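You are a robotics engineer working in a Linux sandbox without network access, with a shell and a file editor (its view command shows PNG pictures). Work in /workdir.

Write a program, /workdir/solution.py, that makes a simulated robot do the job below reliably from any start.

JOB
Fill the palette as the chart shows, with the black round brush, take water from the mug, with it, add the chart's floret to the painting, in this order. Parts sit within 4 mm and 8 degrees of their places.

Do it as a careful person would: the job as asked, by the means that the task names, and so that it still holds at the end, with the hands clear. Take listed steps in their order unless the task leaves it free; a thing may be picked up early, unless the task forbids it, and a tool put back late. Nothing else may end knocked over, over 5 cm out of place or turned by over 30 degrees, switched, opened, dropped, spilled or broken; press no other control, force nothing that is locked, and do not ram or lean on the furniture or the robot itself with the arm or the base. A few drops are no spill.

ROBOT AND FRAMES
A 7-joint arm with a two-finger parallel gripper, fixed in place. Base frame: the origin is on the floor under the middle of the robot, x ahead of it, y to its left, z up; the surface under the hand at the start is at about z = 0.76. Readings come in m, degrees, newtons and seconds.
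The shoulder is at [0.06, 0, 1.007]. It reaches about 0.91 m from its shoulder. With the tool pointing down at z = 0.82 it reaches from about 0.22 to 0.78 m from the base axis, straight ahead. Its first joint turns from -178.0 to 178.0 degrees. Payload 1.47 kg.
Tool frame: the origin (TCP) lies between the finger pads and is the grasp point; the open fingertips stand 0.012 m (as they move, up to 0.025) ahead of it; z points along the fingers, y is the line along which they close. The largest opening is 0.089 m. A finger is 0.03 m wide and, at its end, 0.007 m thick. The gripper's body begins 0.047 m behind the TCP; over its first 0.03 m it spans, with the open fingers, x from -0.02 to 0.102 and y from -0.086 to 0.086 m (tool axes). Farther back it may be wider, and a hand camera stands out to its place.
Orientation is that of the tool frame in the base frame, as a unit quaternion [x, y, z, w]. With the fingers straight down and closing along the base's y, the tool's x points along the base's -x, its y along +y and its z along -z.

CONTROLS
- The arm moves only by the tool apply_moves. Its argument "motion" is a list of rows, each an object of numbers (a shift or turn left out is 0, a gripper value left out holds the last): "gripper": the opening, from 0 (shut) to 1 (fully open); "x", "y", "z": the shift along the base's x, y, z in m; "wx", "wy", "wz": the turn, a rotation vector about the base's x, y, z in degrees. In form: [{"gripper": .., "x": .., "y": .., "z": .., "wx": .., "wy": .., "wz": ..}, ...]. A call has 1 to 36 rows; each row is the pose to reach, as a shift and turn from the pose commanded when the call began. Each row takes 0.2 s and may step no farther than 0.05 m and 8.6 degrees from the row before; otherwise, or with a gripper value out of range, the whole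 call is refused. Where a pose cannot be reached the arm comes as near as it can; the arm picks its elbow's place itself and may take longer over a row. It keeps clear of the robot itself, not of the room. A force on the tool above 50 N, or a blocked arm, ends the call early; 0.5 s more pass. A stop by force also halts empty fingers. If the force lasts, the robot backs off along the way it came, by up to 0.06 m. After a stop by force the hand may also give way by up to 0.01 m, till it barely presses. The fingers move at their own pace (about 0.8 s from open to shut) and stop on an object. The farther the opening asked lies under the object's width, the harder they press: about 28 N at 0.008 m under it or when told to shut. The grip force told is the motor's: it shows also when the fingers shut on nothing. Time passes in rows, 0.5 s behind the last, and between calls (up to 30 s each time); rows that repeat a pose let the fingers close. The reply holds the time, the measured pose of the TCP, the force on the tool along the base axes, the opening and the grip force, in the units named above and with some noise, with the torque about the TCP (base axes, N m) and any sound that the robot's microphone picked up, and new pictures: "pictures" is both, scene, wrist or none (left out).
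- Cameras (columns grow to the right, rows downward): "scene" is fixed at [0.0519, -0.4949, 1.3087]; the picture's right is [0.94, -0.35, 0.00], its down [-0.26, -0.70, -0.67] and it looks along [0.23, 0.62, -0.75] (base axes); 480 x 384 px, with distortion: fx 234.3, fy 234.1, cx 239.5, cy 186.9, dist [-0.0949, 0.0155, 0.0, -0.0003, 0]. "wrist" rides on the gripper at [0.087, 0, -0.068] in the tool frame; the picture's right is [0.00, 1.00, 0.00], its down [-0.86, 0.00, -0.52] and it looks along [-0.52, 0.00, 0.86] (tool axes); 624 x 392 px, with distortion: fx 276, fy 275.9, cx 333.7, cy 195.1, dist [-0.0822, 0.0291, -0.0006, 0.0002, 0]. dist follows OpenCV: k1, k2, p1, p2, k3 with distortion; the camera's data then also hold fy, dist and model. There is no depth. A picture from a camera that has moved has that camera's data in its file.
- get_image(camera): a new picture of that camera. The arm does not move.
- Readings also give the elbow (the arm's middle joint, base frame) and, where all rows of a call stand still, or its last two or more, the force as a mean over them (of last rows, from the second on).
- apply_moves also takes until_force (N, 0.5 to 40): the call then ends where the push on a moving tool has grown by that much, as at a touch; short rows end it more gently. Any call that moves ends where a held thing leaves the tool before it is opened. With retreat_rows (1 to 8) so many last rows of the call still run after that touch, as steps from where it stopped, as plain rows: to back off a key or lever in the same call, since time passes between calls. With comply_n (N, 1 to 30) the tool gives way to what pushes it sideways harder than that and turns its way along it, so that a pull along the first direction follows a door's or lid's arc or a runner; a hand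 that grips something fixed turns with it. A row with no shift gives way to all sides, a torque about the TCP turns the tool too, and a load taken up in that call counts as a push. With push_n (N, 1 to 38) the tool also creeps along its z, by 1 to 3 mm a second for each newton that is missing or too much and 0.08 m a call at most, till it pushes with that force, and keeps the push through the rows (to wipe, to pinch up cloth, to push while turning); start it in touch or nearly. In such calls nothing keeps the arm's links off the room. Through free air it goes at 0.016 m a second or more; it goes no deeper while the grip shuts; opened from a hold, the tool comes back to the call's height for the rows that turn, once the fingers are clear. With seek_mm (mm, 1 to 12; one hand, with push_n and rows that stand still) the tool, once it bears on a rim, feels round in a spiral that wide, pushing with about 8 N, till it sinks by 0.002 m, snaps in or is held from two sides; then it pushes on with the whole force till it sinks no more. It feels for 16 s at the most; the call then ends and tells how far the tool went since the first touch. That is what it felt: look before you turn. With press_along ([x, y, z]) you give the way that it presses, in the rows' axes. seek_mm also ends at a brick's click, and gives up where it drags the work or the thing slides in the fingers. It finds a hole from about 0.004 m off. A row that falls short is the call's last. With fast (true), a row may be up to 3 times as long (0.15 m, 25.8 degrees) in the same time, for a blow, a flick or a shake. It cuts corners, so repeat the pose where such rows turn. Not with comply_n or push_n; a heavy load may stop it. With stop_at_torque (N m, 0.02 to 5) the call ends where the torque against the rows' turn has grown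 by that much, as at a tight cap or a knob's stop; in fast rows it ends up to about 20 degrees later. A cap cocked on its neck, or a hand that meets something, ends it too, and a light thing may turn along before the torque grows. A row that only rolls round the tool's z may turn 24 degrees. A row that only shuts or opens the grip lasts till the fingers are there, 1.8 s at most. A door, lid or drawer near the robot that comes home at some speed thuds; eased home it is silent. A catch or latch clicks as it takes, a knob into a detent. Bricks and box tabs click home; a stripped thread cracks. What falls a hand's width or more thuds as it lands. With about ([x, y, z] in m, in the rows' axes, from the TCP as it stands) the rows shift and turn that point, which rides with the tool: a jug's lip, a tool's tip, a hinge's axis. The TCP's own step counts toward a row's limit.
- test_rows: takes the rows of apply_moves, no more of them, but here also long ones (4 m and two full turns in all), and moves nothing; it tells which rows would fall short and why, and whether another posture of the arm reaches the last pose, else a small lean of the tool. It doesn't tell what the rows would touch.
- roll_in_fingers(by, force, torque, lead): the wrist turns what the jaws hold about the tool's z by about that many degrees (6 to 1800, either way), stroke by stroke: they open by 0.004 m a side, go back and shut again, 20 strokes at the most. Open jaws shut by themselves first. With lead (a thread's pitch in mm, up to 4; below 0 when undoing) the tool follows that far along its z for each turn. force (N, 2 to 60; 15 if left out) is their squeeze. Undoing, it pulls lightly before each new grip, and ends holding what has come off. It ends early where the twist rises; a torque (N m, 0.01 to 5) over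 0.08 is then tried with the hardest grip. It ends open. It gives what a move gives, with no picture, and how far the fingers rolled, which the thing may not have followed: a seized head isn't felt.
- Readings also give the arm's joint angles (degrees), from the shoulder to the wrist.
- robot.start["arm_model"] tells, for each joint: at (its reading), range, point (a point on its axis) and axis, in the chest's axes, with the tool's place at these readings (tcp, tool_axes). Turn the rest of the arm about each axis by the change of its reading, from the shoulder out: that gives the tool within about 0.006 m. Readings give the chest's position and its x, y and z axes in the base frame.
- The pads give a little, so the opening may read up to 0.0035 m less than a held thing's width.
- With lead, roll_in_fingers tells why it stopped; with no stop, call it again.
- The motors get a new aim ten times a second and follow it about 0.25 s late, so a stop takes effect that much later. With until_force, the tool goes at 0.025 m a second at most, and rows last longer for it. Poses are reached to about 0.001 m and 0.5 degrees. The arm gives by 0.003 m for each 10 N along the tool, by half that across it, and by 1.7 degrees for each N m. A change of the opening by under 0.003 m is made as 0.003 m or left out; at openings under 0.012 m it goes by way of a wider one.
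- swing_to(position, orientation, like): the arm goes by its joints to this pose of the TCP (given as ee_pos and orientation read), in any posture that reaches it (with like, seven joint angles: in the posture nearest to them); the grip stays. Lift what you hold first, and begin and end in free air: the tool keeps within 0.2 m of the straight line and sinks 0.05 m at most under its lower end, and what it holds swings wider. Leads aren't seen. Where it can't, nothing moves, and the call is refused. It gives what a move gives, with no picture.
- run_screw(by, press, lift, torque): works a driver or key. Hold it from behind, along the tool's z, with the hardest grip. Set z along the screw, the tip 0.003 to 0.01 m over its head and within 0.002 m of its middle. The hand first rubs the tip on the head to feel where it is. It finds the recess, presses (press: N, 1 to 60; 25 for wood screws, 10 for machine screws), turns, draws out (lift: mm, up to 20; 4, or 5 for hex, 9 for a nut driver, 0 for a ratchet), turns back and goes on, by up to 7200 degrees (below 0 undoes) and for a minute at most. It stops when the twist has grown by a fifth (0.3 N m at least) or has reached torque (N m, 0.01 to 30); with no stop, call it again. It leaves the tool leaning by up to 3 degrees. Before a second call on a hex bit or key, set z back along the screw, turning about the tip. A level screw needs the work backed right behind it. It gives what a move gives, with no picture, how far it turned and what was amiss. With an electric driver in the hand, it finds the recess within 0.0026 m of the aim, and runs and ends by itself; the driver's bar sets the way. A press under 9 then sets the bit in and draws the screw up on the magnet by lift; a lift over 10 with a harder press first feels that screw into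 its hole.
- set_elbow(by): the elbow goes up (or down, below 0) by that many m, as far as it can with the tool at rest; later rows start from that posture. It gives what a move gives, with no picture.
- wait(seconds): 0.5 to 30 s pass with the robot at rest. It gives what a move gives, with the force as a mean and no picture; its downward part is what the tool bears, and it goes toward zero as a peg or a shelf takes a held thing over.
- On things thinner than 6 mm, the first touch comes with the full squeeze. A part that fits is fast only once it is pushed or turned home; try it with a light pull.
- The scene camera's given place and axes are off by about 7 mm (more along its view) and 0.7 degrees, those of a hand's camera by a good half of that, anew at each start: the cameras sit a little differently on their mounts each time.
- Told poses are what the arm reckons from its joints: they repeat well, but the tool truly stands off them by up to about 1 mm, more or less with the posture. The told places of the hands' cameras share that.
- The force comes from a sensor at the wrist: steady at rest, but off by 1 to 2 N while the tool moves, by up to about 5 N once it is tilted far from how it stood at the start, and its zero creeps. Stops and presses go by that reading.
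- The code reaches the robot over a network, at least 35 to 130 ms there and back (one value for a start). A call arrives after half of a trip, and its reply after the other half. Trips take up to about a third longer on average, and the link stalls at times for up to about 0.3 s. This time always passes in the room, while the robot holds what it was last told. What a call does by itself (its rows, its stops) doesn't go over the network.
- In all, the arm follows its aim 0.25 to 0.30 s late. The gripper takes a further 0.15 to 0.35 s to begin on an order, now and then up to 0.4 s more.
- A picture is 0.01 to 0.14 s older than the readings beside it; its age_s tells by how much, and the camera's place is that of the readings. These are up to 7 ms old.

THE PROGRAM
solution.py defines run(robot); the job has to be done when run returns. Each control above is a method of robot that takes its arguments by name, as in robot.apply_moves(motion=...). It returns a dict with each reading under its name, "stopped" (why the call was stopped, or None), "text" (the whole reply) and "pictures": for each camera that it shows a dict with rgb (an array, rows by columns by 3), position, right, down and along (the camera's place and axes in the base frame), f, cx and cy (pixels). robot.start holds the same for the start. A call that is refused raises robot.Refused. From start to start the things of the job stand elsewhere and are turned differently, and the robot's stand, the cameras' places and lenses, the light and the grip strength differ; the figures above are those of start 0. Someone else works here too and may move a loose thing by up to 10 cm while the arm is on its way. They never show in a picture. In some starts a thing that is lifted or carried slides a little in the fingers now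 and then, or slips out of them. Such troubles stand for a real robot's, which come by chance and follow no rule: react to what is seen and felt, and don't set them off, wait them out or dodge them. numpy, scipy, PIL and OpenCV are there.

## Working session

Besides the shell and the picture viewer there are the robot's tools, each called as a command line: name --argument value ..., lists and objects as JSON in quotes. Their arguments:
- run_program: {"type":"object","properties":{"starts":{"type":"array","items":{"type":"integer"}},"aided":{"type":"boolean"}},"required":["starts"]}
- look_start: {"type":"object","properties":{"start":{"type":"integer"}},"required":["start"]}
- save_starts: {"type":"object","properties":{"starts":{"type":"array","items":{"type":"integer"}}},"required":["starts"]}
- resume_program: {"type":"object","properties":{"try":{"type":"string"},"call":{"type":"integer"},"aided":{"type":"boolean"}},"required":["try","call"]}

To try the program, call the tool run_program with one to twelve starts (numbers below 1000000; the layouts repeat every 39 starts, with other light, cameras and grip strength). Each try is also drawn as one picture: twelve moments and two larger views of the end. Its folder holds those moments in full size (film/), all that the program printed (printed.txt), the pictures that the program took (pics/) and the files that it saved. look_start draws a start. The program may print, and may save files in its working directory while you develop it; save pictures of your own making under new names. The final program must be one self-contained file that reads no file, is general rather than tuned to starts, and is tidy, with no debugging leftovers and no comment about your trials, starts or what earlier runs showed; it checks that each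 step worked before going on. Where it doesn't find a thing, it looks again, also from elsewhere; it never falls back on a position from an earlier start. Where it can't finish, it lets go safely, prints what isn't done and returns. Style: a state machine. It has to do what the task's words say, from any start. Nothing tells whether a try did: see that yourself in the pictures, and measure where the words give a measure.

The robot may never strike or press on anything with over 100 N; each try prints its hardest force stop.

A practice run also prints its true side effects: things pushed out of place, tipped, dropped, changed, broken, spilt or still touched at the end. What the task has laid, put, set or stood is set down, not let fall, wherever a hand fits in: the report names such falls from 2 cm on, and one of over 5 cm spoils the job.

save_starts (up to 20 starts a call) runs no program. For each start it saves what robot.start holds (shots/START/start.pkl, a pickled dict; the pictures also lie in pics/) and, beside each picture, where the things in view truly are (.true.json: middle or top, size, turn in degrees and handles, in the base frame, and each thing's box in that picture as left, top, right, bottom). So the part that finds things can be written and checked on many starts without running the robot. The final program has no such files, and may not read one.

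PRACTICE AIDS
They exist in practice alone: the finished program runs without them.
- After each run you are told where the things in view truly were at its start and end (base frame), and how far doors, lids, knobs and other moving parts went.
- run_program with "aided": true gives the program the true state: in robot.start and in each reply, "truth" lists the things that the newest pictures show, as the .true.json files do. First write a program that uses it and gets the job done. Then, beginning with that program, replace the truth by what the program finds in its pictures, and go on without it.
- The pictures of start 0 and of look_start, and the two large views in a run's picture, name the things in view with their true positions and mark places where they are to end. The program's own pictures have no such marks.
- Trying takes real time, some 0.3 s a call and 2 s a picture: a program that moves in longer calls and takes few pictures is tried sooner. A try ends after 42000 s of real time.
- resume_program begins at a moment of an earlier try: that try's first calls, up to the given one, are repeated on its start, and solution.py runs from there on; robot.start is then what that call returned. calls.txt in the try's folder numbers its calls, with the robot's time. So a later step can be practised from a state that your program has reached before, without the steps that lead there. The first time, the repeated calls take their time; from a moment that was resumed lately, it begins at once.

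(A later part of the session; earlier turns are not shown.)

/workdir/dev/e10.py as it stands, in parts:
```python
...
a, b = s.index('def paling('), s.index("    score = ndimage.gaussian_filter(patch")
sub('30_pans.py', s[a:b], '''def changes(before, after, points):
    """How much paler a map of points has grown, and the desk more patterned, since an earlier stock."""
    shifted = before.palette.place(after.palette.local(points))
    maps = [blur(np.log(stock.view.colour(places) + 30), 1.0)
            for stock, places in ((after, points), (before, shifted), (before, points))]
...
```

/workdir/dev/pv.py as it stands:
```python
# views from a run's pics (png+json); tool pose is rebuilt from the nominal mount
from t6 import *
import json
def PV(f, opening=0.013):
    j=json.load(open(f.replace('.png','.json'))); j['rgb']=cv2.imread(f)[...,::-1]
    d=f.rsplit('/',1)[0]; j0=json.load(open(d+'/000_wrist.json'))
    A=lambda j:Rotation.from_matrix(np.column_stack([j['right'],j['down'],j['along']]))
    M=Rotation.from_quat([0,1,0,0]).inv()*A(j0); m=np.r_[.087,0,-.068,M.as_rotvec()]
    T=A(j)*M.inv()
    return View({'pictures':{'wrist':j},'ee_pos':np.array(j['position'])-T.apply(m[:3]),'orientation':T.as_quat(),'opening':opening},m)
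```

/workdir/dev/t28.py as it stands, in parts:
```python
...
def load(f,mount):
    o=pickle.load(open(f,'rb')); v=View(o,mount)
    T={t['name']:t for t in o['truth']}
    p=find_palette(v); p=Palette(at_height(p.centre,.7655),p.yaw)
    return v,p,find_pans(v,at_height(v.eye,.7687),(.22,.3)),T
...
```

run_program --starts '[124,125,126,127,128,129,130,131,132,133,134,135]'

```text
start 124: the program ran to its end; ended at 579 s after 275 calls; force stops 0; side effects: none; picture: runs/042_start124/film.png
truly, at the start (base frame, m): lemon yellow paint pan middle [0.527, 0.231, 0.764], turned -91.0 degrees; yellow ochre paint pan middle [0.529, -0.173, 0.764], turned -99.0 degrees; orange paint pan middle [0.438, -0.17, 0.764], turned -104.0 degrees; scarlet paint pan middle [0.584, 0.262, 0.764], turned -94.0 degrees; rose paint pan middle [0.503, -0.101, 0.764], turned -71.0 degrees; violet paint pan middle [0.603, 0.211, 0.764], turned -94.0 degrees; ultramarine paint pan middle [0.595, -0.196, 0.764], turned -98.0 degrees; turquoise paint pan middle [0.449, 0.272, 0.764], turned -100.0 degrees; sap green paint pan middle [0.551, -0.108, 0.764], turned -93.0 degrees; burnt sienna paint pan middle [0.424, 0.194, 0.764], turned -98.0 degrees; blue grey paint pan middle [0.517, 0.273, 0.764], turned -85.0 degrees; lamp black paint pan middle [0.426, -0.104, 0.764], turned -98.0 degrees; black round brush middle [0.705, -0.006, 0.774], turned -57.0 degrees; marbled mug middle [0.749, -0.166, 0.812], turned -88.0 degrees; begun flower painting middle [0.749, 0.047, 0.769], its own corners [[0.678, 0.125, 0.769], [0.651, 0.01, 0.769], [0.821, -0.031, 0.769], [0.848, 0.085, 0.769]], 100% lying open; folding palette middle [0.524, 0.053, 0.766], turned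 -101.0 degrees
truly, at the end (base frame, m): lemon yellow paint pan middle [0.561, 0.145, 0.766], turned -102.0 degrees; yellow ochre paint pan middle [0.555, 0.106, 0.766], turned -101.0 degrees; orange paint pan middle [0.547, 0.069, 0.766], turned -101.0 degrees; scarlet paint pan middle [0.54, 0.032, 0.766], turned -101.0 degrees; rose paint pan middle [0.533, -0.006, 0.766], turned -101.0 degrees; violet paint pan middle [0.526, -0.044, 0.766], turned -101.0 degrees; ultramarine paint pan middle [0.523, 0.152, 0.766], turned -101.0 degrees; turquoise paint pan middle [0.516, 0.114, 0.766], turned -100.0 degrees; sap green paint pan middle [0.509, 0.078, 0.766], turned -100.0 degrees; burnt sienna paint pan middle [0.502, 0.038, 0.766], turned -101.0 degrees; blue grey paint pan middle [0.495, 0.001, 0.766], turned -101.0 degrees; lamp black paint pan middle [0.487, -0.037, 0.766], turned -101.0 degrees; black round brush middle [0.706, -0.006, 0.774], turned -57.0 degrees; marbled mug middle [0.749, -0.166, 0.812], turned -88.0 degrees; begun flower painting middle [0.75, 0.047, 0.769], its own corners [[0.678, 0.125, 0.769], [0.651, 0.01, 0.769], [0.821, -0.031, 0.769], [0.849, 0.084, 0.769]], 100% lying open; folding palette middle [0.524, 0.054, 0.766], turned -101.0 degrees
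truly, parts that move: palette lid turns from 0 (shut) to 180 (open) degrees: 180 at the start, 180 to 180 on the way, 180 at the end; pad cover turns from 0 (shut) to 184 (open) degrees: -0 at the start, -0 to -0 on the way, -0 at the end; brush tuft turns from 0 (shut) to 75 (open) degrees: 0 at the start, 0 to 0 on the way, 0 at the end
GRIP_PAN: the fingers missed the pan
The job is done.

start 125: the program ran to its end; ended at 540 s after 263 calls; force stops 0; side effects: none; picture: runs/042_start125/film.png
truly, at the start (base frame, m): lemon yellow paint pan middle [0.505, 0.131, 0.764], turned -91.0 degrees; yellow ochre paint pan middle [0.499, -0.279, 0.764], turned -93.0 degrees; orange paint pan middle [0.451, -0.278, 0.764], turned -90.0 degrees; scarlet paint pan middle [0.571, 0.171, 0.764], turned -101.0 degrees; rose paint pan middle [0.519, -0.216, 0.764], turned -74.0 degrees; violet paint pan middle [0.568, 0.122, 0.764], turned -116.0 degrees; ultramarine paint pan middle [0.602, -0.271, 0.764], turned -88.0 degrees; turquoise paint pan middle [0.449, 0.168, 0.764], turned -122.0 degrees; sap green paint pan middle [0.603, -0.217, 0.764], turned -102.0 degrees; burnt sienna paint pan middle [0.425, 0.117, 0.764], turned -85.0 degrees; blue grey paint pan middle [0.508, 0.17, 0.764], turned -78.0 degrees; lamp black paint pan middle [0.44, -0.229, 0.764], turned -118.0 degrees; black round brush middle [0.705, -0.106, 0.774], turned -57.0 degrees; marbled mug middle [0.768, -0.259, 0.812], turned -92.0 degrees; begun flower painting middle [0.749, -0.053, 0.769], its own corners [[0.678, 0.025, 0.769], [0.651, -0.091, 0.769], [0.821, -0.131, 0.769], [0.848, -0.015, 0.769]], 100% lying open; folding palette middle [0.524, -0.047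, 0.766], turned -101.0 degrees
truly, at the end (base frame, m): lemon yellow paint pan middle [0.565, 0.047, 0.766], turned -101.0 degrees; yellow ochre paint pan middle [0.557, 0.008, 0.766], turned -100.0 degrees; orange paint pan middle [0.549, -0.03, 0.766], turned -100.0 degrees; scarlet paint pan middle [0.542, -0.068, 0.766], turned -101.0 degrees; rose paint pan middle [0.535, -0.105, 0.766], turned -101.0 degrees; violet paint pan middle [0.528, -0.144, 0.766], turned -101.0 degrees; ultramarine paint pan middle [0.527, 0.053, 0.766], turned -100.0 degrees; turquoise paint pan middle [0.519, 0.015, 0.766], turned -101.0 degrees; sap green paint pan middle [0.512, -0.022, 0.766], turned -101.0 degrees; burnt sienna paint pan middle [0.503, -0.06, 0.766], turned -100.0 degrees; blue grey paint pan middle [0.497, -0.098, 0.766], turned -101.0 degrees; lamp black paint pan middle [0.489, -0.136, 0.766], turned -101.0 degrees; black round brush middle [0.706, -0.107, 0.774], turned -57.0 degrees; marbled mug middle [0.768, -0.259, 0.812], turned -92.0 degrees; begun flower painting middle [0.75, -0.053, 0.769], its own corners [[0.678, 0.025, 0.769], [0.651, -0.091, 0.769], [0.821, -0.131, 0.769], [0.849, -0.016, 0.769]], 100% lying open; folding palette middle [0.526, -0.044, 0.766], turned -101.0 degrees
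truly, parts that move: palette lid turns from 0 (shut) to 180 (open) degrees: 180 at the start, 180 to 180 on the way, 180 at the end; pad cover turns from 0 (shut) to 184 (open) degrees: -0 at the start, -0 to -0 on the way, -0 at the end; brush tuft turns from 0 (shut) to 75 (open) degrees: 0 at the start, 0 to 0 on the way, 0 at the end
The job is done.

start 126: the program ran to its end; ended at 527 s after 250 calls; force stops 0; side effects: none; picture: runs/042_start126/film.png
truly, at the start (base frame, m): lemon yellow paint pan middle [0.527, 0.207, 0.764], turned -90.0 degrees; yellow ochre paint pan middle [0.497, -0.184, 0.764], turned -85.0 degrees; orange paint pan middle [0.433, -0.177, 0.764], turned -75.0 degrees; scarlet paint pan middle [0.571, 0.26, 0.764], turned -98.0 degrees; rose paint pan middle [0.514, -0.112, 0.764], turned -87.0 degrees; violet paint pan middle [0.604, 0.216, 0.764], turned -79.0 degrees; ultramarine paint pan middle [0.564, -0.175, 0.764], turned -96.0 degrees; turquoise paint pan middle [0.439, 0.271, 0.764], turned -69.0 degrees; sap green paint pan middle [0.582, -0.122, 0.764], turned -79.0 degrees; burnt sienna paint pan middle [0.43, 0.222, 0.764], turned -129.0 degrees; blue grey paint pan middle [0.493, 0.255, 0.764], turned -94.0 degrees; lamp black paint pan middle [0.442, -0.115, 0.764], turned -87.0 degrees; black round brush middle [0.705, -0.006, 0.774], turned -57.0 degrees; marbled mug middle [0.738, -0.178, 0.812], turned -107.0 degrees; begun flower painting middle [0.75, 0.047, 0.769], its own corners [[0.678, 0.125, 0.769], [0.651, 0.009, 0.769], [0.821, -0.031, 0.769], [0.848, 0.085, 0.769]], 100% lying open; folding palette middle [0.524, 0.053, 0.766], turned -101.0 degrees
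truly, at the end (base frame, m): lemon yellow paint pan middle [0.563, 0.144, 0.766], turned -101.0 degrees; yellow ochre paint pan middle [0.556, 0.107, 0.766], turned -101.0 degrees; orange paint pan middle [0.548, 0.068, 0.766], turned -101.0 degrees; scarlet paint pan middle [0.54, 0.03, 0.766], turned -100.0 degrees; rose paint pan middle [0.534, -0.008, 0.766], turned -101.0 degrees; violet paint pan middle [0.526, -0.045, 0.766], turned -101.0 degrees; ultramarine paint pan middle [0.524, 0.151, 0.766], turned -101.0 degrees; turquoise paint pan middle [0.517, 0.113, 0.766], turned -100.0 degrees; sap green paint pan middle [0.508, 0.076, 0.766], turned -101.0 degrees; burnt sienna paint pan middle [0.503, 0.036, 0.766], turned -101.0 degrees; blue grey paint pan middle [0.496, 0.0, 0.766], turned -101.0 degrees; lamp black paint pan middle [0.489, -0.039, 0.766], turned -100.0 degrees; black round brush middle [0.706, -0.006, 0.774], turned -57.0 degrees; marbled mug middle [0.738, -0.178, 0.812], turned -107.0 degrees; begun flower painting middle [0.75, 0.047, 0.769], its own corners [[0.678, 0.125, 0.769], [0.651, 0.009, 0.769], [0.821, -0.031, 0.769], [0.848, 0.085, 0.769]], 100% lying open; folding palette middle [0.525, 0.053, 0.766], turned -101.0 degrees
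truly, parts that move: palette lid turns from 0 (shut) to 180 (open) degrees: 180 at the start, 180 to 180 on the way, 180 at the end; pad cover turns from 0 (shut) to 184 (open) degrees: -0 at the start, -0 to -0 on the way, -0 at the end; brush tuft turns from 0 (shut) to 75 (open) degrees: 0 at the start, 0 to 0 on the way, 0 at the end; brush tuft turns from 0 (shut) to 75 (open) degrees: 0 at the start, 0 to 0 on the way, 0 at the end; brush tuft turns from 0 (shut) to 75 (open) degrees: 0 at the start, 0 to 0 on the way, 0 at the end; brush tuft turns from 0 (shut) to 75 (open) degrees: 0 at the start, 0 to 0 on the way, 0 at the end; brush tuft turns from 0 (shut) to 75 (open) degrees: 0 at the start, 0 to 0 on the way, 0 at the end
The job is done.

start 127: the program ran to its end; ended at 499 s after 238 calls; force stops 0; side effects: none; picture: runs/042_start127/film.png
truly, at the start (base frame, m): lemon yellow paint pan middle [0.506, 0.255, 0.764], turned -93.0 degrees; yellow ochre paint pan middle [0.511, -0.127, 0.764], turned -101.0 degrees; orange paint pan middle [0.463, -0.123, 0.764], turned -101.0 degrees; scarlet paint pan middle [0.571, 0.315, 0.764], turned -96.0 degrees; rose paint pan middle [0.521, -0.083, 0.764], turned -94.0 degrees; violet paint pan middle [0.582, 0.26, 0.764], turned -81.0 degrees; ultramarine paint pan middle [0.581, -0.108, 0.764], turned -97.0 degrees; turquoise paint pan middle [0.44, 0.317, 0.764], turned -98.0 degrees; sap green paint pan middle [0.585, -0.064, 0.764], turned -114.0 degrees; burnt sienna paint pan middle [0.454, 0.273, 0.764], turned -65.0 degrees; blue grey paint pan middle [0.524, 0.298, 0.764], turned -95.0 degrees; lamp black paint pan middle [0.446, -0.062, 0.764], turned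 -91.0 degrees; black round brush middle [0.705, 0.044, 0.774], turned -57.0 degrees; marbled mug middle [0.73, -0.125, 0.812], turned -98.0 degrees; begun flower painting middle [0.75, 0.097, 0.769], its own corners [[0.678, 0.175, 0.769], [0.651, 0.059, 0.769], [0.821, 0.019, 0.769], [0.848, 0.135, 0.769]], 100% lying open; eraser middle [0.53, 0.37, 0.766], turned -20.0 degrees
truly, at the end (base frame, m): lemon yellow paint pan middle [0.562, 0.193, 0.766], turned -100.0 degrees; yellow ochre paint pan middle [0.556, 0.155, 0.766], turned -101.0 degrees; orange paint pan middle [0.548, 0.118, 0.766], turned -101.0 degrees; scarlet paint pan middle [0.541, 0.079, 0.766], turned -102.0 degrees; rose paint pan middle [0.534, 0.042, 0.766], turned -101.0 degrees; violet paint pan middle [0.527, 0.004, 0.766], turned -101.0 degrees; ultramarine paint pan middle [0.525, 0.2, 0.766], turned -101.0 degrees; turquoise paint pan middle [0.517, 0.162, 0.766], turned -101.0 degrees; sap green paint pan middle [0.51, 0.125, 0.766], turned -101.0 degrees; burnt sienna paint pan middle [0.503, 0.085, 0.766], turned -101.0 degrees; blue grey paint pan middle [0.495, 0.049, 0.766], turned -101.0 degrees; lamp black paint pan middle [0.488, 0.011, 0.766], turned -101.0 degrees; black round brush middle [0.704, 0.043, 0.774], turned -56.0 degrees; marbled mug middle [0.73, -0.125, 0.812], turned -98.0 degrees; begun flower painting middle [0.749, 0.096, 0.769], its own corners [[0.679, 0.175, 0.769], [0.65, 0.06, 0.769], [0.82, 0.017, 0.769], [0.849, 0.133, 0.769]], 100% lying open; folding palette middle [0.525, 0.102, 0.766], turned -101.0 degrees
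truly, parts that move: palette lid turns from 0 (shut) to 180 (open) degrees: 180 at the start, 180 to 180 on the way, 180 at the end; pad cover turns from 0 (shut) to 184 (open) degrees: -0 at the start, -0 to -0 on the way, -0 at the end; brush tuft turns from 0 (shut) to 75 (open) degrees: 0 at the start, 0 to 0 on the way, 0 at the end
The job is done.

start 128: the program ran to its end; ended at 577 s after 260 calls; force stops 0; side effects: none; picture: runs/042_start128/film.png
truly, at the start (base frame, m): lemon yellow paint pan middle [0.572, 0.212, 0.764], turned -92.0 degrees; yellow ochre paint pan middle [0.579, -0.163, 0.764], turned -97.0 degrees; orange paint pan middle [0.505, -0.168, 0.764], turned -97.0 degrees; scarlet paint pan middle [0.612, 0.259, 0.764], turned -91.0 degrees; rose paint pan middle [0.575, -0.123, 0.764], turned -101.0 degrees; violet paint pan middle [0.646, 0.208, 0.764], turned -92.0 degrees; ultramarine paint pan middle [0.636, -0.185, 0.764], turned -117.0 degrees; turquoise paint pan middle [0.49, 0.275, 0.764], turned -76.0 degrees; sap green paint pan middle [0.642, -0.135, 0.764], turned -96.0 degrees; burnt sienna paint pan middle [0.486, 0.211, 0.764], turned -80.0 degrees; blue grey paint pan middle [0.555, 0.252, 0.764], turned -101.0 degrees; lamp black paint pan middle [0.487, -0.107, 0.764], turned -104.0 degrees; black round brush middle [0.755, -0.006, 0.774], turned -57.0 degrees; marbled mug middle [0.786, -0.172, 0.812], turned -105.0 degrees; begun flower painting middle [0.8, 0.047, 0.769], its own corners [[0.728, 0.125, 0.769], [0.701, 0.009, 0.769], [0.871, -0.031, 0.769], [0.898, 0.085, 0.769]], 100% lying open; folding palette middle [0.574, 0.053, 0.766], turned -101.0 degrees
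truly, at the end (base frame, m): lemon yellow paint pan middle [0.612, 0.144, 0.766], turned -101.0 degrees; yellow ochre paint pan middle [0.605, 0.106, 0.766], turned -101.0 degrees; orange paint pan middle [0.598, 0.068, 0.766], turned -101.0 degrees; scarlet paint pan middle [0.59, 0.031, 0.766], turned -101.0 degrees; rose paint pan middle [0.584, -0.007, 0.766], turned -101.0 degrees; violet paint pan middle [0.577, -0.044, 0.766], turned -102.0 degrees; ultramarine paint pan middle [0.574, 0.151, 0.766], turned -101.0 degrees; turquoise paint pan middle [0.567, 0.113, 0.766], turned -101.0 degrees; sap green paint pan middle [0.56, 0.077, 0.766], turned -100.0 degrees; burnt sienna paint pan middle [0.553, 0.039, 0.766], turned -101.0 degrees; blue grey paint pan middle [0.546, 0.0, 0.766], turned -101.0 degrees; lamp black paint pan middle [0.539, -0.038, 0.766], turned -101.0 degrees; black round brush middle [0.756, -0.006, 0.774], turned -57.0 degrees; marbled mug middle [0.786, -0.172, 0.812], turned -105.0 degrees; begun flower painting middle [0.8, 0.047, 0.769], its own corners [[0.729, 0.125, 0.769], [0.702, 0.009, 0.769], [0.872, -0.031, 0.769], [0.899, 0.085, 0.769]], 100% lying open; folding palette middle [0.575, 0.054, 0.766], turned -101.0 degrees
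truly, parts that move: palette lid turns from 0 (shut) to 180 (open) degrees: 180 at the start, 180 to 180 on the way, 180 at the end; pad cover turns from 0 (shut) to 184 (open) degrees: -0 at the start, -0 to -0 on the way, -0 at the end; brush tuft turns from 0 (shut) to 75 (open) degrees: 0 at the start, 0 to 0 on the way, 0 at the end
GRIP_PAN: the pan is not where it was
The job is done.

start 129: the program ran to its end; ended at 564 s after 263 calls; force stops 0; side effects: none; picture: runs/042_start129/film.png
truly, at the start (base frame, m): lemon yellow paint pan middle [0.55, 0.226, 0.764], turned -81.0 degrees; yellow ochre paint pan middle [0.564, -0.167, 0.764], turned -88.0 degrees; orange paint pan middle [0.477, -0.18, 0.764], turned -63.0 degrees; scarlet paint pan middle [0.62, 0.271, 0.764], turned -94.0 degrees; rose paint pan middle [0.57, -0.123, 0.764], turned -89.0 degrees; violet paint pan middle [0.615, 0.233, 0.764], turned -102.0 degrees; ultramarine paint pan middle [0.641, -0.158, 0.764], turned -84.0 degrees; turquoise paint pan middle [0.491, 0.276, 0.764], turned -83.0 degrees; sap green paint pan middle [0.644, -0.115, 0.764], turned -95.0 degrees; burnt sienna paint pan middle [0.495, 0.208, 0.764], turned -92.0 degrees; blue grey paint pan middle [0.559, 0.265, 0.764], turned -92.0 degrees; lamp black paint pan middle [0.479, -0.125, 0.764], turned -112.0 degrees; black round brush middle [0.755, -0.006, 0.774], turned -57.0 degrees; marbled mug middle [0.791, -0.185, 0.812], turned -94.0 degrees; begun flower painting middle [0.8, 0.047, 0.769], its own corners [[0.728, 0.125, 0.769], [0.701, 0.009, 0.769], [0.871, -0.031, 0.769], [0.898, 0.085, 0.769]], 100% lying open; folding palette middle [0.574, 0.053, 0.766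], turned -101.0 degrees
truly, at the end (base frame, m): lemon yellow paint pan middle [0.612, 0.143, 0.766], turned -101.0 degrees; yellow ochre paint pan middle [0.605, 0.106, 0.766], turned -101.0 degrees; orange paint pan middle [0.598, 0.069, 0.766], turned -101.0 degrees; scarlet paint pan middle [0.592, 0.03, 0.766], turned -101.0 degrees; rose paint pan middle [0.584, -0.008, 0.766], turned -102.0 degrees; violet paint pan middle [0.576, -0.045, 0.766], turned -101.0 degrees; ultramarine paint pan middle [0.575, 0.15, 0.766], turned -101.0 degrees; turquoise paint pan middle [0.567, 0.113, 0.766], turned -101.0 degrees; sap green paint pan middle [0.559, 0.076, 0.766], turned -100.0 degrees; burnt sienna paint pan middle [0.552, 0.038, 0.766], turned -100.0 degrees; blue grey paint pan middle [0.546, 0.0, 0.766], turned -102.0 degrees; lamp black paint pan middle [0.538, -0.038, 0.766], turned -100.0 degrees; black round brush middle [0.756, -0.006, 0.774], turned -57.0 degrees; marbled mug middle [0.791, -0.185, 0.812], turned -94.0 degrees; begun flower painting middle [0.799, 0.047, 0.769], its own corners [[0.727, 0.124, 0.769], [0.7, 0.008, 0.769], [0.871, -0.031, 0.769], [0.898, 0.085, 0.769]], 100% lying open; folding palette middle [0.575, 0.053, 0.766], turned -101.0 degrees
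truly, parts that move: palette lid turns from 0 (shut) to 180 (open) degrees: 180 at the start, 180 to 180 on the way, 180 at the end; pad cover turns from 0 (shut) to 184 (open) degrees: -0 at the start, -0 to -0 on the way, -0 at the end; brush tuft turns from 0 (shut) to 75 (open) degrees: 0 at the start, 0 to 0 on the way, 0 at the end
GRIP_PAN: the fingers missed the pan
The job is done.

start 130: the program ran to its end; ended at 519 s after 246 calls; force stops 0; side effects: none; picture: runs/042_start130/film.png
truly, at the start (base frame, m): lemon yellow paint pan middle [0.522, 0.213, 0.764], turned -120.0 degrees; yellow ochre paint pan middle [0.524, -0.195, 0.764], turned -94.0 degrees; orange paint pan middle [0.45, -0.185, 0.764], turned -77.0 degrees; scarlet paint pan middle [0.58, 0.268, 0.764], turned -90.0 degrees; rose paint pan middle [0.508, -0.111, 0.764], turned -73.0 degrees; violet paint pan middle [0.599, 0.208, 0.764], turned -110.0 degrees; ultramarine paint pan middle [0.572, -0.186, 0.764], turned -90.0 degrees; turquoise paint pan middle [0.429, 0.276, 0.764], turned -69.0 degrees; sap green paint pan middle [0.581, -0.13, 0.764], turned -87.0 degrees; burnt sienna paint pan middle [0.468, 0.213, 0.764], turned -108.0 degrees; blue grey paint pan middle [0.496, 0.27, 0.764], turned -107.0 degrees; lamp black paint pan middle [0.434, -0.126, 0.764], turned -76.0 degrees; black round brush middle [0.705, -0.006, 0.774], turned -57.0 degrees; marbled mug middle [0.759, -0.162, 0.812], turned -90.0 degrees; begun flower painting middle [0.749, 0.047, 0.769], its own corners [[0.678, 0.125, 0.769], [0.651, 0.01, 0.769], [0.821, -0.031, 0.769], [0.848, 0.085, 0.769]], 100% lying open; eraser middle [0.53, 0.32, 0.766], turned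 -20.0 degrees
truly, at the end (base frame, m): lemon yellow paint pan middle [0.563, 0.145, 0.766], turned -101.0 degrees; yellow ochre paint pan middle [0.556, 0.107, 0.766], turned -102.0 degrees; orange paint pan middle [0.549, 0.069, 0.766], turned -101.0 degrees; scarlet paint pan middle [0.541, 0.032, 0.766], turned -101.0 degrees; rose paint pan middle [0.533, -0.007, 0.766], turned -101.0 degrees; violet paint pan middle [0.527, -0.045, 0.766], turned -101.0 degrees; ultramarine paint pan middle [0.524, 0.152, 0.766], turned -101.0 degrees; turquoise paint pan middle [0.517, 0.114, 0.766], turned -101.0 degrees; sap green paint pan middle [0.51, 0.076, 0.766], turned -100.0 degrees; burnt sienna paint pan middle [0.503, 0.039, 0.766], turned -101.0 degrees; blue grey paint pan middle [0.496, 0.0, 0.766], turned -101.0 degrees; lamp black paint pan middle [0.489, -0.037, 0.766], turned -101.0 degrees; black round brush middle [0.706, -0.006, 0.774], turned -57.0 degrees; marbled mug middle [0.759, -0.162, 0.812], turned -90.0 degrees; begun flower painting middle [0.75, 0.047, 0.769], its own corners [[0.678, 0.125, 0.769], [0.651, 0.009, 0.769], [0.821, -0.031, 0.769], [0.848, 0.085, 0.769]], 100% lying open; folding palette middle [0.525, 0.054, 0.766], turned -101.0 degrees
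truly, parts that move: palette lid turns from 0 (shut) to 180 (open) degrees: 180 at the start, 180 to 180 on the way, 180 at the end; pad cover turns from 0 (shut) to 184 (open) degrees: -0 at the start, -0 to -0 on the way, -0 at the end; brush tuft turns from 0 (shut) to 75 (open) degrees: 0 at the start, 0 to 0 on the way, 0 at the end
The job is done.

start 131: the program ran to its end; ended at 503 s after 234 calls; force stops 0; side effects: none; picture: runs/042_start131/film.png
truly, at the start (base frame, m): lemon yellow paint pan middle [0.514, 0.327, 0.764], turned -77.0 degrees; yellow ochre paint pan middle [0.519, -0.07, 0.764], turned -56.0 degrees; orange paint pan middle [0.442, -0.08, 0.764], turned -92.0 degrees; scarlet paint pan middle [0.585, 0.358, 0.764], turned -97.0 degrees; rose paint pan middle [0.524, -0.015, 0.764], turned -85.0 degrees; violet paint pan middle [0.565, 0.307, 0.764], turned -81.0 degrees; ultramarine paint pan middle [0.584, -0.083, 0.764], turned -89.0 degrees; turquoise paint pan middle [0.436, 0.353, 0.764], turned -84.0 degrees; sap green paint pan middle [0.599, -0.04, 0.764], turned -123.0 degrees; burnt sienna paint pan middle [0.427, 0.31, 0.764], turned -80.0 degrees; blue grey paint pan middle [0.514, 0.366, 0.764], turned -90.0 degrees; lamp black paint pan middle [0.455, -0.027, 0.764], turned -75.0 degrees; black round brush middle [0.705, 0.094, 0.774], turned -57.0 degrees; marbled mug middle [0.744, -0.091, 0.812], turned -88.0 degrees; begun flower painting middle [0.75, 0.147, 0.769], its own corners [[0.678, 0.225, 0.769], [0.651, 0.109, 0.769], [0.821, 0.069, 0.769], [0.848, 0.185, 0.769]], 100% lying open; eraser middle [0.53, 0.42, 0.766], turned -20.0 degrees
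truly, at the end (base frame, m): lemon yellow paint pan middle [0.562, 0.245, 0.766], turned -101.0 degrees; yellow ochre paint pan middle [0.555, 0.208, 0.766], turned -101.0 degrees; orange paint pan middle [0.549, 0.17, 0.766], turned -100.0 degrees; scarlet paint pan middle [0.541, 0.132, 0.766], turned -101.0 degrees; rose paint pan middle [0.534, 0.094, 0.766], turned -100.0 degrees; violet paint pan middle [0.527, 0.056, 0.766], turned -100.0 degrees; ultramarine paint pan middle [0.525, 0.252, 0.766], turned -100.0 degrees; turquoise paint pan middle [0.517, 0.215, 0.766], turned -101.0 degrees; sap green paint pan middle [0.509, 0.178, 0.766], turned -101.0 degrees; burnt sienna paint pan middle [0.502, 0.14, 0.766], turned -101.0 degrees; blue grey paint pan middle [0.495, 0.102, 0.766], turned -102.0 degrees; lamp black paint pan middle [0.488, 0.063, 0.766], turned -101.0 degrees; black round brush middle [0.706, 0.094, 0.774], turned -57.0 degrees; marbled mug middle [0.744, -0.091, 0.812], turned -88.0 degrees; begun flower painting middle [0.75, 0.148, 0.769], its own corners [[0.678, 0.225, 0.769], [0.652, 0.109, 0.769], [0.822, 0.07, 0.769], [0.849, 0.186, 0.769]], 100% lying open; folding palette middle [0.525, 0.155, 0.766], turned -101.0 degrees
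truly, parts that move: palette lid turns from 0 (shut) to 180 (open) degrees: 180 at the start, 180 to 180 on the way, 180 at the end; pad cover turns from 0 (shut) to 184 (open) degrees: -0 at the start, -0 to -0 on the way, -0 at the end; brush tuft turns from 0 (shut) to 75 (open) degrees: 0 at the start, 0 to 0 on the way, 0 at the end
The job is done.

start 132: the program ran to its end; ended at 601 s after 282 calls; force stops 0; side effects: none; picture: runs/042_start132/film.png
truly, at the start (base frame, m): lemon yellow paint pan middle [0.504, 0.119, 0.764], turned -86.0 degrees; yellow ochre paint pan middle [0.521, -0.295, 0.764], turned -106.0 degrees; orange paint pan middle [0.454, -0.289, 0.764], turned -114.0 degrees; scarlet paint pan middle [0.587, 0.173, 0.764], turned -92.0 degrees; rose paint pan middle [0.502, -0.217, 0.764], turned -103.0 degrees; violet paint pan middle [0.6, 0.118, 0.764], turned -60.0 degrees; ultramarine paint pan middle [0.573, -0.282, 0.764], turned -105.0 degrees; turquoise paint pan middle [0.464, 0.172, 0.764], turned -83.0 degrees; sap green paint pan middle [0.563, -0.234, 0.764], turned -87.0 degrees; burnt sienna paint pan middle [0.437, 0.113, 0.764], turned -87.0 degrees; blue grey paint pan middle [0.514, 0.16, 0.764], turned -95.0 degrees; lamp black paint pan middle [0.437, -0.242, 0.764], turned -73.0 degrees; black round brush middle [0.705, -0.106, 0.774], turned -57.0 degrees; marbled mug middle [0.71, -0.28, 0.812], turned -106.0 degrees; begun flower painting middle [0.749, -0.053, 0.769], its own corners [[0.678, 0.025, 0.769], [0.651, -0.091, 0.769], [0.821, -0.131, 0.769], [0.848, -0.015, 0.769]], 100% lying open; folding palette middle [0.524, -0.047, 0.766], turned -101.0 degrees
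truly, at the end (base frame, m): lemon yellow paint pan middle [0.561, 0.044, 0.766], turned -101.0 degrees; yellow ochre paint pan middle [0.554, 0.007, 0.766], turned -101.0 degrees; orange paint pan middle [0.547, -0.031, 0.766], turned -101.0 degrees; scarlet paint pan middle [0.54, -0.07, 0.766], turned -101.0 degrees; rose paint pan middle [0.532, -0.107, 0.766], turned -101.0 degrees; violet paint pan middle [0.526, -0.145, 0.766], turned -101.0 degrees; ultramarine paint pan middle [0.524, 0.051, 0.766], turned -101.0 degrees; turquoise paint pan middle [0.516, 0.014, 0.766], turned -101.0 degrees; sap green paint pan middle [0.509, -0.024, 0.766], turned -101.0 degrees; burnt sienna paint pan middle [0.501, -0.063, 0.766], turned -101.0 degrees; blue grey paint pan middle [0.494, -0.1, 0.766], turned -101.0 degrees; lamp black paint pan middle [0.487, -0.139, 0.766], turned -101.0 degrees; black round brush middle [0.706, -0.106, 0.774], turned -57.0 degrees; marbled mug middle [0.71, -0.28, 0.812], turned -106.0 degrees; begun flower painting middle [0.75, -0.053, 0.769], its own corners [[0.678, 0.025, 0.769], [0.651, -0.091, 0.769], [0.821, -0.131, 0.769], [0.849, -0.015, 0.769]], 100% lying open; folding palette middle [0.523, -0.047, 0.766], turned -101.0 degrees
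truly, parts that move: palette lid turns from 0 (shut) to 180 (open) degrees: 180 at the start, 180 to 180 on the way, 180 at the end; pad cover turns from 0 (shut) to 184 (open) degrees: -0 at the start, -0 to -0 on the way, -0 at the end; brush tuft turns from 0 (shut) to 75 (open) degrees: 0 at the start, 0 to 0 on the way, 0 at the end
GRIP_PAN: the fingers missed the pan
The job is done.

start 133: the program ran to its end; ended at 558 s after 268 calls; force stops 0; side effects: none; picture: runs/042_start133/film.png
truly, at the start (base frame, m): lemon yellow paint pan middle [0.51, 0.18, 0.764], turned -97.0 degrees; yellow ochre paint pan middle [0.521, -0.228, 0.764], turned -69.0 degrees; orange paint pan middle [0.464, -0.222, 0.764], turned -59.0 degrees; scarlet paint pan middle [0.581, 0.215, 0.764], turned -89.0 degrees; rose paint pan middle [0.517, -0.163, 0.764], turned -93.0 degrees; violet paint pan middle [0.598, 0.168, 0.764], turned -83.0 degrees; ultramarine paint pan middle [0.585, -0.221, 0.764], turned -69.0 degrees; turquoise paint pan middle [0.446, 0.214, 0.764], turned -85.0 degrees; sap green paint pan middle [0.583, -0.168, 0.764], turned -79.0 degrees; burnt sienna paint pan middle [0.452, 0.161, 0.764], turned -71.0 degrees; blue grey paint pan middle [0.496, 0.222, 0.764], turned -85.0 degrees; lamp black paint pan middle [0.457, -0.17, 0.764], turned -73.0 degrees; black round brush middle [0.705, -0.056, 0.774], turned -57.0 degrees; marbled mug middle [0.727, -0.248, 0.812], turned -83.0 degrees; begun flower painting middle [0.749, -0.003, 0.769], its own corners [[0.678, 0.075, 0.769], [0.651, -0.041, 0.769], [0.821, -0.081, 0.769], [0.848, 0.035, 0.769]], 100% lying open; folding palette middle [0.524, 0.003, 0.766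], turned -101.0 degrees
truly, at the end (base frame, m): lemon yellow paint pan middle [0.563, 0.096, 0.766], turned -101.0 degrees; yellow ochre paint pan middle [0.556, 0.059, 0.766], turned -101.0 degrees; orange paint pan middle [0.548, 0.021, 0.766], turned -101.0 degrees; scarlet paint pan middle [0.541, -0.017, 0.766], turned -101.0 degrees; rose paint pan middle [0.534, -0.055, 0.766], turned -101.0 degrees; violet paint pan middle [0.526, -0.092, 0.766], turned -101.0 degrees; ultramarine paint pan middle [0.525, 0.105, 0.766], turned -100.0 degrees; turquoise paint pan middle [0.518, 0.066, 0.766], turned -101.0 degrees; sap green paint pan middle [0.511, 0.028, 0.766], turned -101.0 degrees; burnt sienna paint pan middle [0.502, -0.009, 0.766], turned -101.0 degrees; blue grey paint pan middle [0.496, -0.047, 0.766], turned -101.0 degrees; lamp black paint pan middle [0.488, -0.085, 0.766], turned -101.0 degrees; black round brush middle [0.706, -0.056, 0.774], turned -58.0 degrees; marbled mug middle [0.727, -0.248, 0.812], turned -83.0 degrees; begun flower painting middle [0.75, -0.003, 0.769], its own corners [[0.679, 0.075, 0.769], [0.651, -0.04, 0.769], [0.821, -0.082, 0.769], [0.849, 0.034, 0.769]], 100% lying open; folding palette middle [0.525, 0.006, 0.766], turned -101.0 degrees
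truly, parts that move: palette lid turns from 0 (shut) to 180 (open) degrees: 180 at the start, 180 to 180 on the way, 180 at the end; pad cover turns from 0 (shut) to 184 (open) degrees: -0 at the start, -0 to -0 on the way, -0 at the end; brush tuft turns from 0 (shut) to 75 (open) degrees: 0 at the start, 0 to 0 on the way, -0 at the end
The job is done.

start 134: the program ran to its end; ended at 601 s after 287 calls; force stops 0; side effects: none; picture: runs/042_start134/film.png
truly, at the start (base frame, m): lemon yellow paint pan middle [0.512, 0.326, 0.764], turned -82.0 degrees; yellow ochre paint pan middle [0.511, -0.069, 0.764], turned -83.0 degrees; orange paint pan middle [0.461, -0.058, 0.764], turned -89.0 degrees; scarlet paint pan middle [0.599, 0.379, 0.764], turned -91.0 degrees; rose paint pan middle [0.507, -0.009, 0.764], turned -75.0 degrees; violet paint pan middle [0.595, 0.335, 0.764], turned -112.0 degrees; ultramarine paint pan middle [0.596, -0.058, 0.764], turned -86.0 degrees; turquoise paint pan middle [0.442, 0.365, 0.764], turned -92.0 degrees; sap green paint pan middle [0.579, -0.015, 0.764], turned -92.0 degrees; burnt sienna paint pan middle [0.434, 0.314, 0.764], turned -100.0 degrees; blue grey paint pan middle [0.512, 0.37, 0.764], turned -88.0 degrees; lamp black paint pan middle [0.439, -0.003, 0.764], turned -90.0 degrees; black round brush middle [0.705, 0.094, 0.774], turned -57.0 degrees; marbled mug middle [0.728, -0.12, 0.812], turned -69.0 degrees; begun flower painting middle [0.75, 0.147, 0.769], its own corners [[0.678, 0.225, 0.769], [0.651, 0.109, 0.769], [0.821, 0.069, 0.769], [0.848, 0.185, 0.769]], 100% lying open; eraser middle [0.53, 0.42, 0.766], turned -20.0 degrees
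truly, at the end (base frame, m): lemon yellow paint pan middle [0.566, 0.25, 0.766], turned -102.0 degrees; yellow ochre paint pan middle [0.558, 0.212, 0.766], turned -102.0 degrees; orange paint pan middle [0.55, 0.174, 0.766], turned -102.0 degrees; scarlet paint pan middle [0.542, 0.136, 0.766], turned -102.0 degrees; rose paint pan middle [0.534, 0.099, 0.766], turned -103.0 degrees; violet paint pan middle [0.526, 0.061, 0.766], turned -103.0 degrees; ultramarine paint pan middle [0.528, 0.257, 0.766], turned -102.0 degrees; turquoise paint pan middle [0.521, 0.22, 0.766], turned -103.0 degrees; sap green paint pan middle [0.512, 0.183, 0.766], turned -102.0 degrees; burnt sienna paint pan middle [0.505, 0.146, 0.766], turned -102.0 degrees; blue grey paint pan middle [0.495, 0.108, 0.766], turned -102.0 degrees; lamp black paint pan middle [0.488, 0.071, 0.766], turned -103.0 degrees; black round brush middle [0.706, 0.092, 0.774], turned -58.0 degrees; marbled mug middle [0.728, -0.12, 0.812], turned -69.0 degrees; begun flower painting middle [0.749, 0.147, 0.769], its own corners [[0.678, 0.225, 0.769], [0.65, 0.11, 0.769], [0.82, 0.068, 0.769], [0.848, 0.184, 0.769]], 100% lying open; folding palette middle [0.527, 0.16, 0.766], turned -102.0 degrees
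truly, parts that move: palette lid turns from 0 (shut) to 180 (open) degrees: 180 at the start, 180 to 180 on the way, 180 at the end; brush tuft turns from 0 (shut) to 75 (open) degrees: 0 at the start, -0.1 to 0 on the way, 0 at the end; pad cover turns from 0 (shut) to 184 (open) degrees: -0 at the start, -0 to -0 on the way, -0 at the end
GRIP_PAN: the fingers missed the pan
The job is done.

start 135: the program ran to its end; ended at 512 s after 242 calls; force stops 0; side effects: none; picture: runs/042_start135/film.png
truly, at the start (base frame, m): lemon yellow paint pan middle [0.522, 0.207, 0.764], turned -90.0 degrees; yellow ochre paint pan middle [0.513, -0.18, 0.764], turned -119.0 degrees; orange paint pan middle [0.43, -0.18, 0.764], turned -94.0 degrees; scarlet paint pan middle [0.594, 0.266, 0.764], turned -90.0 degrees; rose paint pan middle [0.513, -0.129, 0.764], turned -87.0 degrees; violet paint pan middle [0.599, 0.212, 0.764], turned -99.0 degrees; ultramarine paint pan middle [0.59, -0.19, 0.764], turned -75.0 degrees; turquoise paint pan middle [0.453, 0.265, 0.764], turned -107.0 degrees; sap green paint pan middle [0.588, -0.108, 0.764], turned -102.0 degrees; burnt sienna paint pan middle [0.472, 0.213, 0.764], turned -82.0 degrees; blue grey paint pan middle [0.511, 0.258, 0.764], turned -81.0 degrees; lamp black paint pan middle [0.454, -0.132, 0.764], turned -90.0 degrees; black round brush middle [0.705, -0.006, 0.774], turned -57.0 degrees; marbled mug middle [0.738, -0.197, 0.812], turned -92.0 degrees; begun flower painting middle [0.75, 0.047, 0.769], its own corners [[0.678, 0.125, 0.769], [0.651, 0.009, 0.769], [0.821, -0.031, 0.769], [0.848, 0.085, 0.769]], 100% lying open; folding palette middle [0.524, 0.053, 0.766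], turned -101.0 degrees
truly, at the end (base frame, m): lemon yellow paint pan middle [0.562, 0.144, 0.766], turned -101.0 degrees; yellow ochre paint pan middle [0.555, 0.107, 0.766], turned -101.0 degrees; orange paint pan middle [0.547, 0.068, 0.766], turned -101.0 degrees; scarlet paint pan middle [0.539, 0.031, 0.766], turned -102.0 degrees; rose paint pan middle [0.533, -0.007, 0.766], turned -101.0 degrees; violet paint pan middle [0.526, -0.046, 0.766], turned -101.0 degrees; ultramarine paint pan middle [0.525, 0.151, 0.766], turned -101.0 degrees; turquoise paint pan middle [0.516, 0.114, 0.766], turned -101.0 degrees; sap green paint pan middle [0.51, 0.076, 0.766], turned -101.0 degrees; burnt sienna paint pan middle [0.502, 0.037, 0.766], turned -101.0 degrees; blue grey paint pan middle [0.495, 0.0, 0.766], turned -101.0 degrees; lamp black paint pan middle [0.486, -0.038, 0.766], turned -101.0 degrees; black round brush middle [0.705, -0.007, 0.774], turned -57.0 degrees; marbled mug middle [0.738, -0.197, 0.812], turned -92.0 degrees; begun flower painting middle [0.75, 0.047, 0.769], its own corners [[0.678, 0.125, 0.769], [0.651, 0.009, 0.769], [0.821, -0.031, 0.769], [0.848, 0.085, 0.769]], 100% lying open; folding palette middle [0.525, 0.054, 0.766], turned -101.0 degrees
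truly, parts that move: palette lid turns from 0 (shut) to 180 (open) degrees: 180 at the start, 180 to 180 on the way, 180 at the end; pad cover turns from 0 (shut) to 184 (open) degrees: -0 at the start, -0 to -0 on the way, -0 at the end; brush tuft turns from 0 (shut) to 75 (open) degrees: 0 at the start, 0 to 0 on the way, 0 at the end
The job is done.
```

```bash
cd /workdir; cmp solution.py runs/042_start124/solution.py && echo "solution.py is the tried build"; python3 dev/fl2.py runs/042_* | tail -12; head -25 dev/fl2.py
```

```text
solution.py is the tried build
042_start124 4 stroke pictures; lengths mm [13.6, 14.1, 14.2, 13.9]
042_start125 4 stroke pictures; lengths mm [14.9, 14.8, 14.8, 14.1]
042_start126 4 stroke pictures; lengths mm [15.3, 14.9, 15.1, 15.4]
042_start127 4 stroke pictures; lengths mm [14.9, 15.0, 15.4, 14.9]
042_start128 4 stroke pictures; lengths mm [15.3, 14.7, 14.4, 14.8]
042_start129 4 stroke pictures; lengths mm [14.6, 14.3, 15.0, 14.6]
042_start130 4 stroke pictures; lengths mm [13.1, 14.1, 14.0, 14.6]
042_start131 4 stroke pictures; lengths mm [14.2, 13.1, 14.6, 14.2]
042_start132 4 stroke pictures; lengths mm [13.8, 14.4, 14.9, 13.5]
042_start133 4 stroke pictures; lengths mm [15.1, 15.0, 14.9, 14.7]
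042_start134 4 stroke pictures; lengths mm [14.0, 14.4, 14.7, 14.5]
042_start135 4 stroke pictures; lengths mm [14.0, 14.1, 14.1, 15.0]
# fl2.py dirs: floret after the last stroke, from pics/, with stroke lengths measured from the foot
from pv import *
ims=[]
for d in sys.argv[1:]:
    fs=[f for f in sorted(glob.glob(d+'/pics/*wrist.json')) if abs(json.load(open(f))['along'][2]+.905)<.006 and json.load(open(f))['position'][2]<1.03]
    if not fs: print(d,'no floret'); continue
    v=PV(fs[-1].replace('.json','.png'),.009); c=v.on_level(np.array([v.middle[0],38.]),.7697)
    p=Plan(v,c,0.022,0.00015); im=p.rgb[::-1,::-1]; im=np.clip(im*220/np.median(im),0,255).astype(np.uint8)[...,::-1].copy()
    paper=np.median(p.rgb,axis=(0,1)); m=violetness(blur(p.rgb,2),paper)>.12
    lab,n=ndimage.label(m); big=lab==np.bincount(lab[m]).argmax(); P=p.points[big]
    up=toward(-13); foot=P[np.argsort(P@up)[:40]].mean(0)+.001*up; Ls=[]
    for a in FAN:
        q=(P-foot)@spin(-13+a); Ls.append(round(float(q[abs(np.degrees(np.arctan2(q[:,1],q[:,0])))<9,0].max()*1e3),1))
    print(d[5:],len(fs),'stroke pictures; lengths mm',Ls)
    cv2.putText(im,d.split('start')[1],(4,18),0,.6,(0,0,0),1); cv2.line(im,(5,285),(5+67,285),(0,0,0),2)
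    ims.append(im)
while len(ims)%6: ims.append(ims[0]*0)
cv2.imwrite('v/a.png',np.vstack([np.hstack(ims[i:i+6]) for i in range(0,len(ims),6)]))
```

View /workdir/v/a.png

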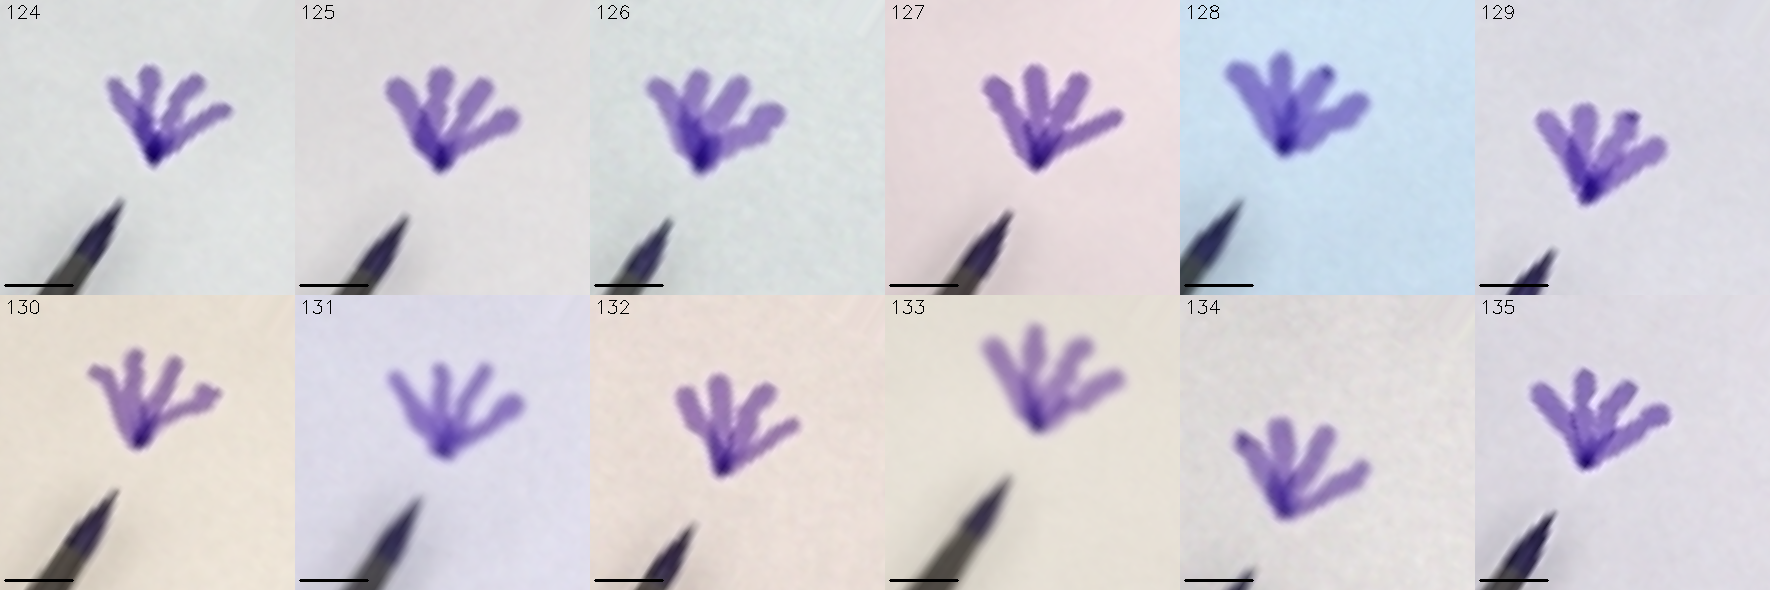

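```bash
cd /workdir; cat > dev/t36.py <<'EOF'
from pv import *
rows=[]
for s in (124,128,129,132,134):
    fs=[f for f in sorted(glob.glob(f'runs/042_start{s}/pics/*wrist.json')) if json.load(open(f))['along'][2]<-.99 and abs(json.load(open(f))['position'][2]-1.048)<.014]
    p0=np.array(json.load(open(fs[0]))['position'])
    firsts=[f for f in fs if np.linalg.norm(np.array(json.load(open(f))['position'])-p0)<.02]
    ims=[cv2.resize(cv2.imread(f.replace('.json','.png'))[:330],None,fx=.58,fy=.58,interpolation=cv2.INTER_AREA) for f in firsts[:2]]
    cv2.putText(ims[0],str(s),(4,180),0,.6,(0,0,0),1)
    rows.append(np.vstack(ims))
cv2.imwrite('v/b.png',np.hstack(rows))
EOF
python3 dev/t36.py
```

```text
Traceback (most recent call last):
  File "/workdir/dev/t36.py", line 10, in <module>
    cv2.imwrite('v/b.png',np.hstack(rows))
                          ~~~~~~~~~^^^^^^
ValueError: all the input array dimensions except for the concatenation axis must match exactly, but along dimension 0, the array at index 0 has size 382 and the array at index 2 has size 191
```

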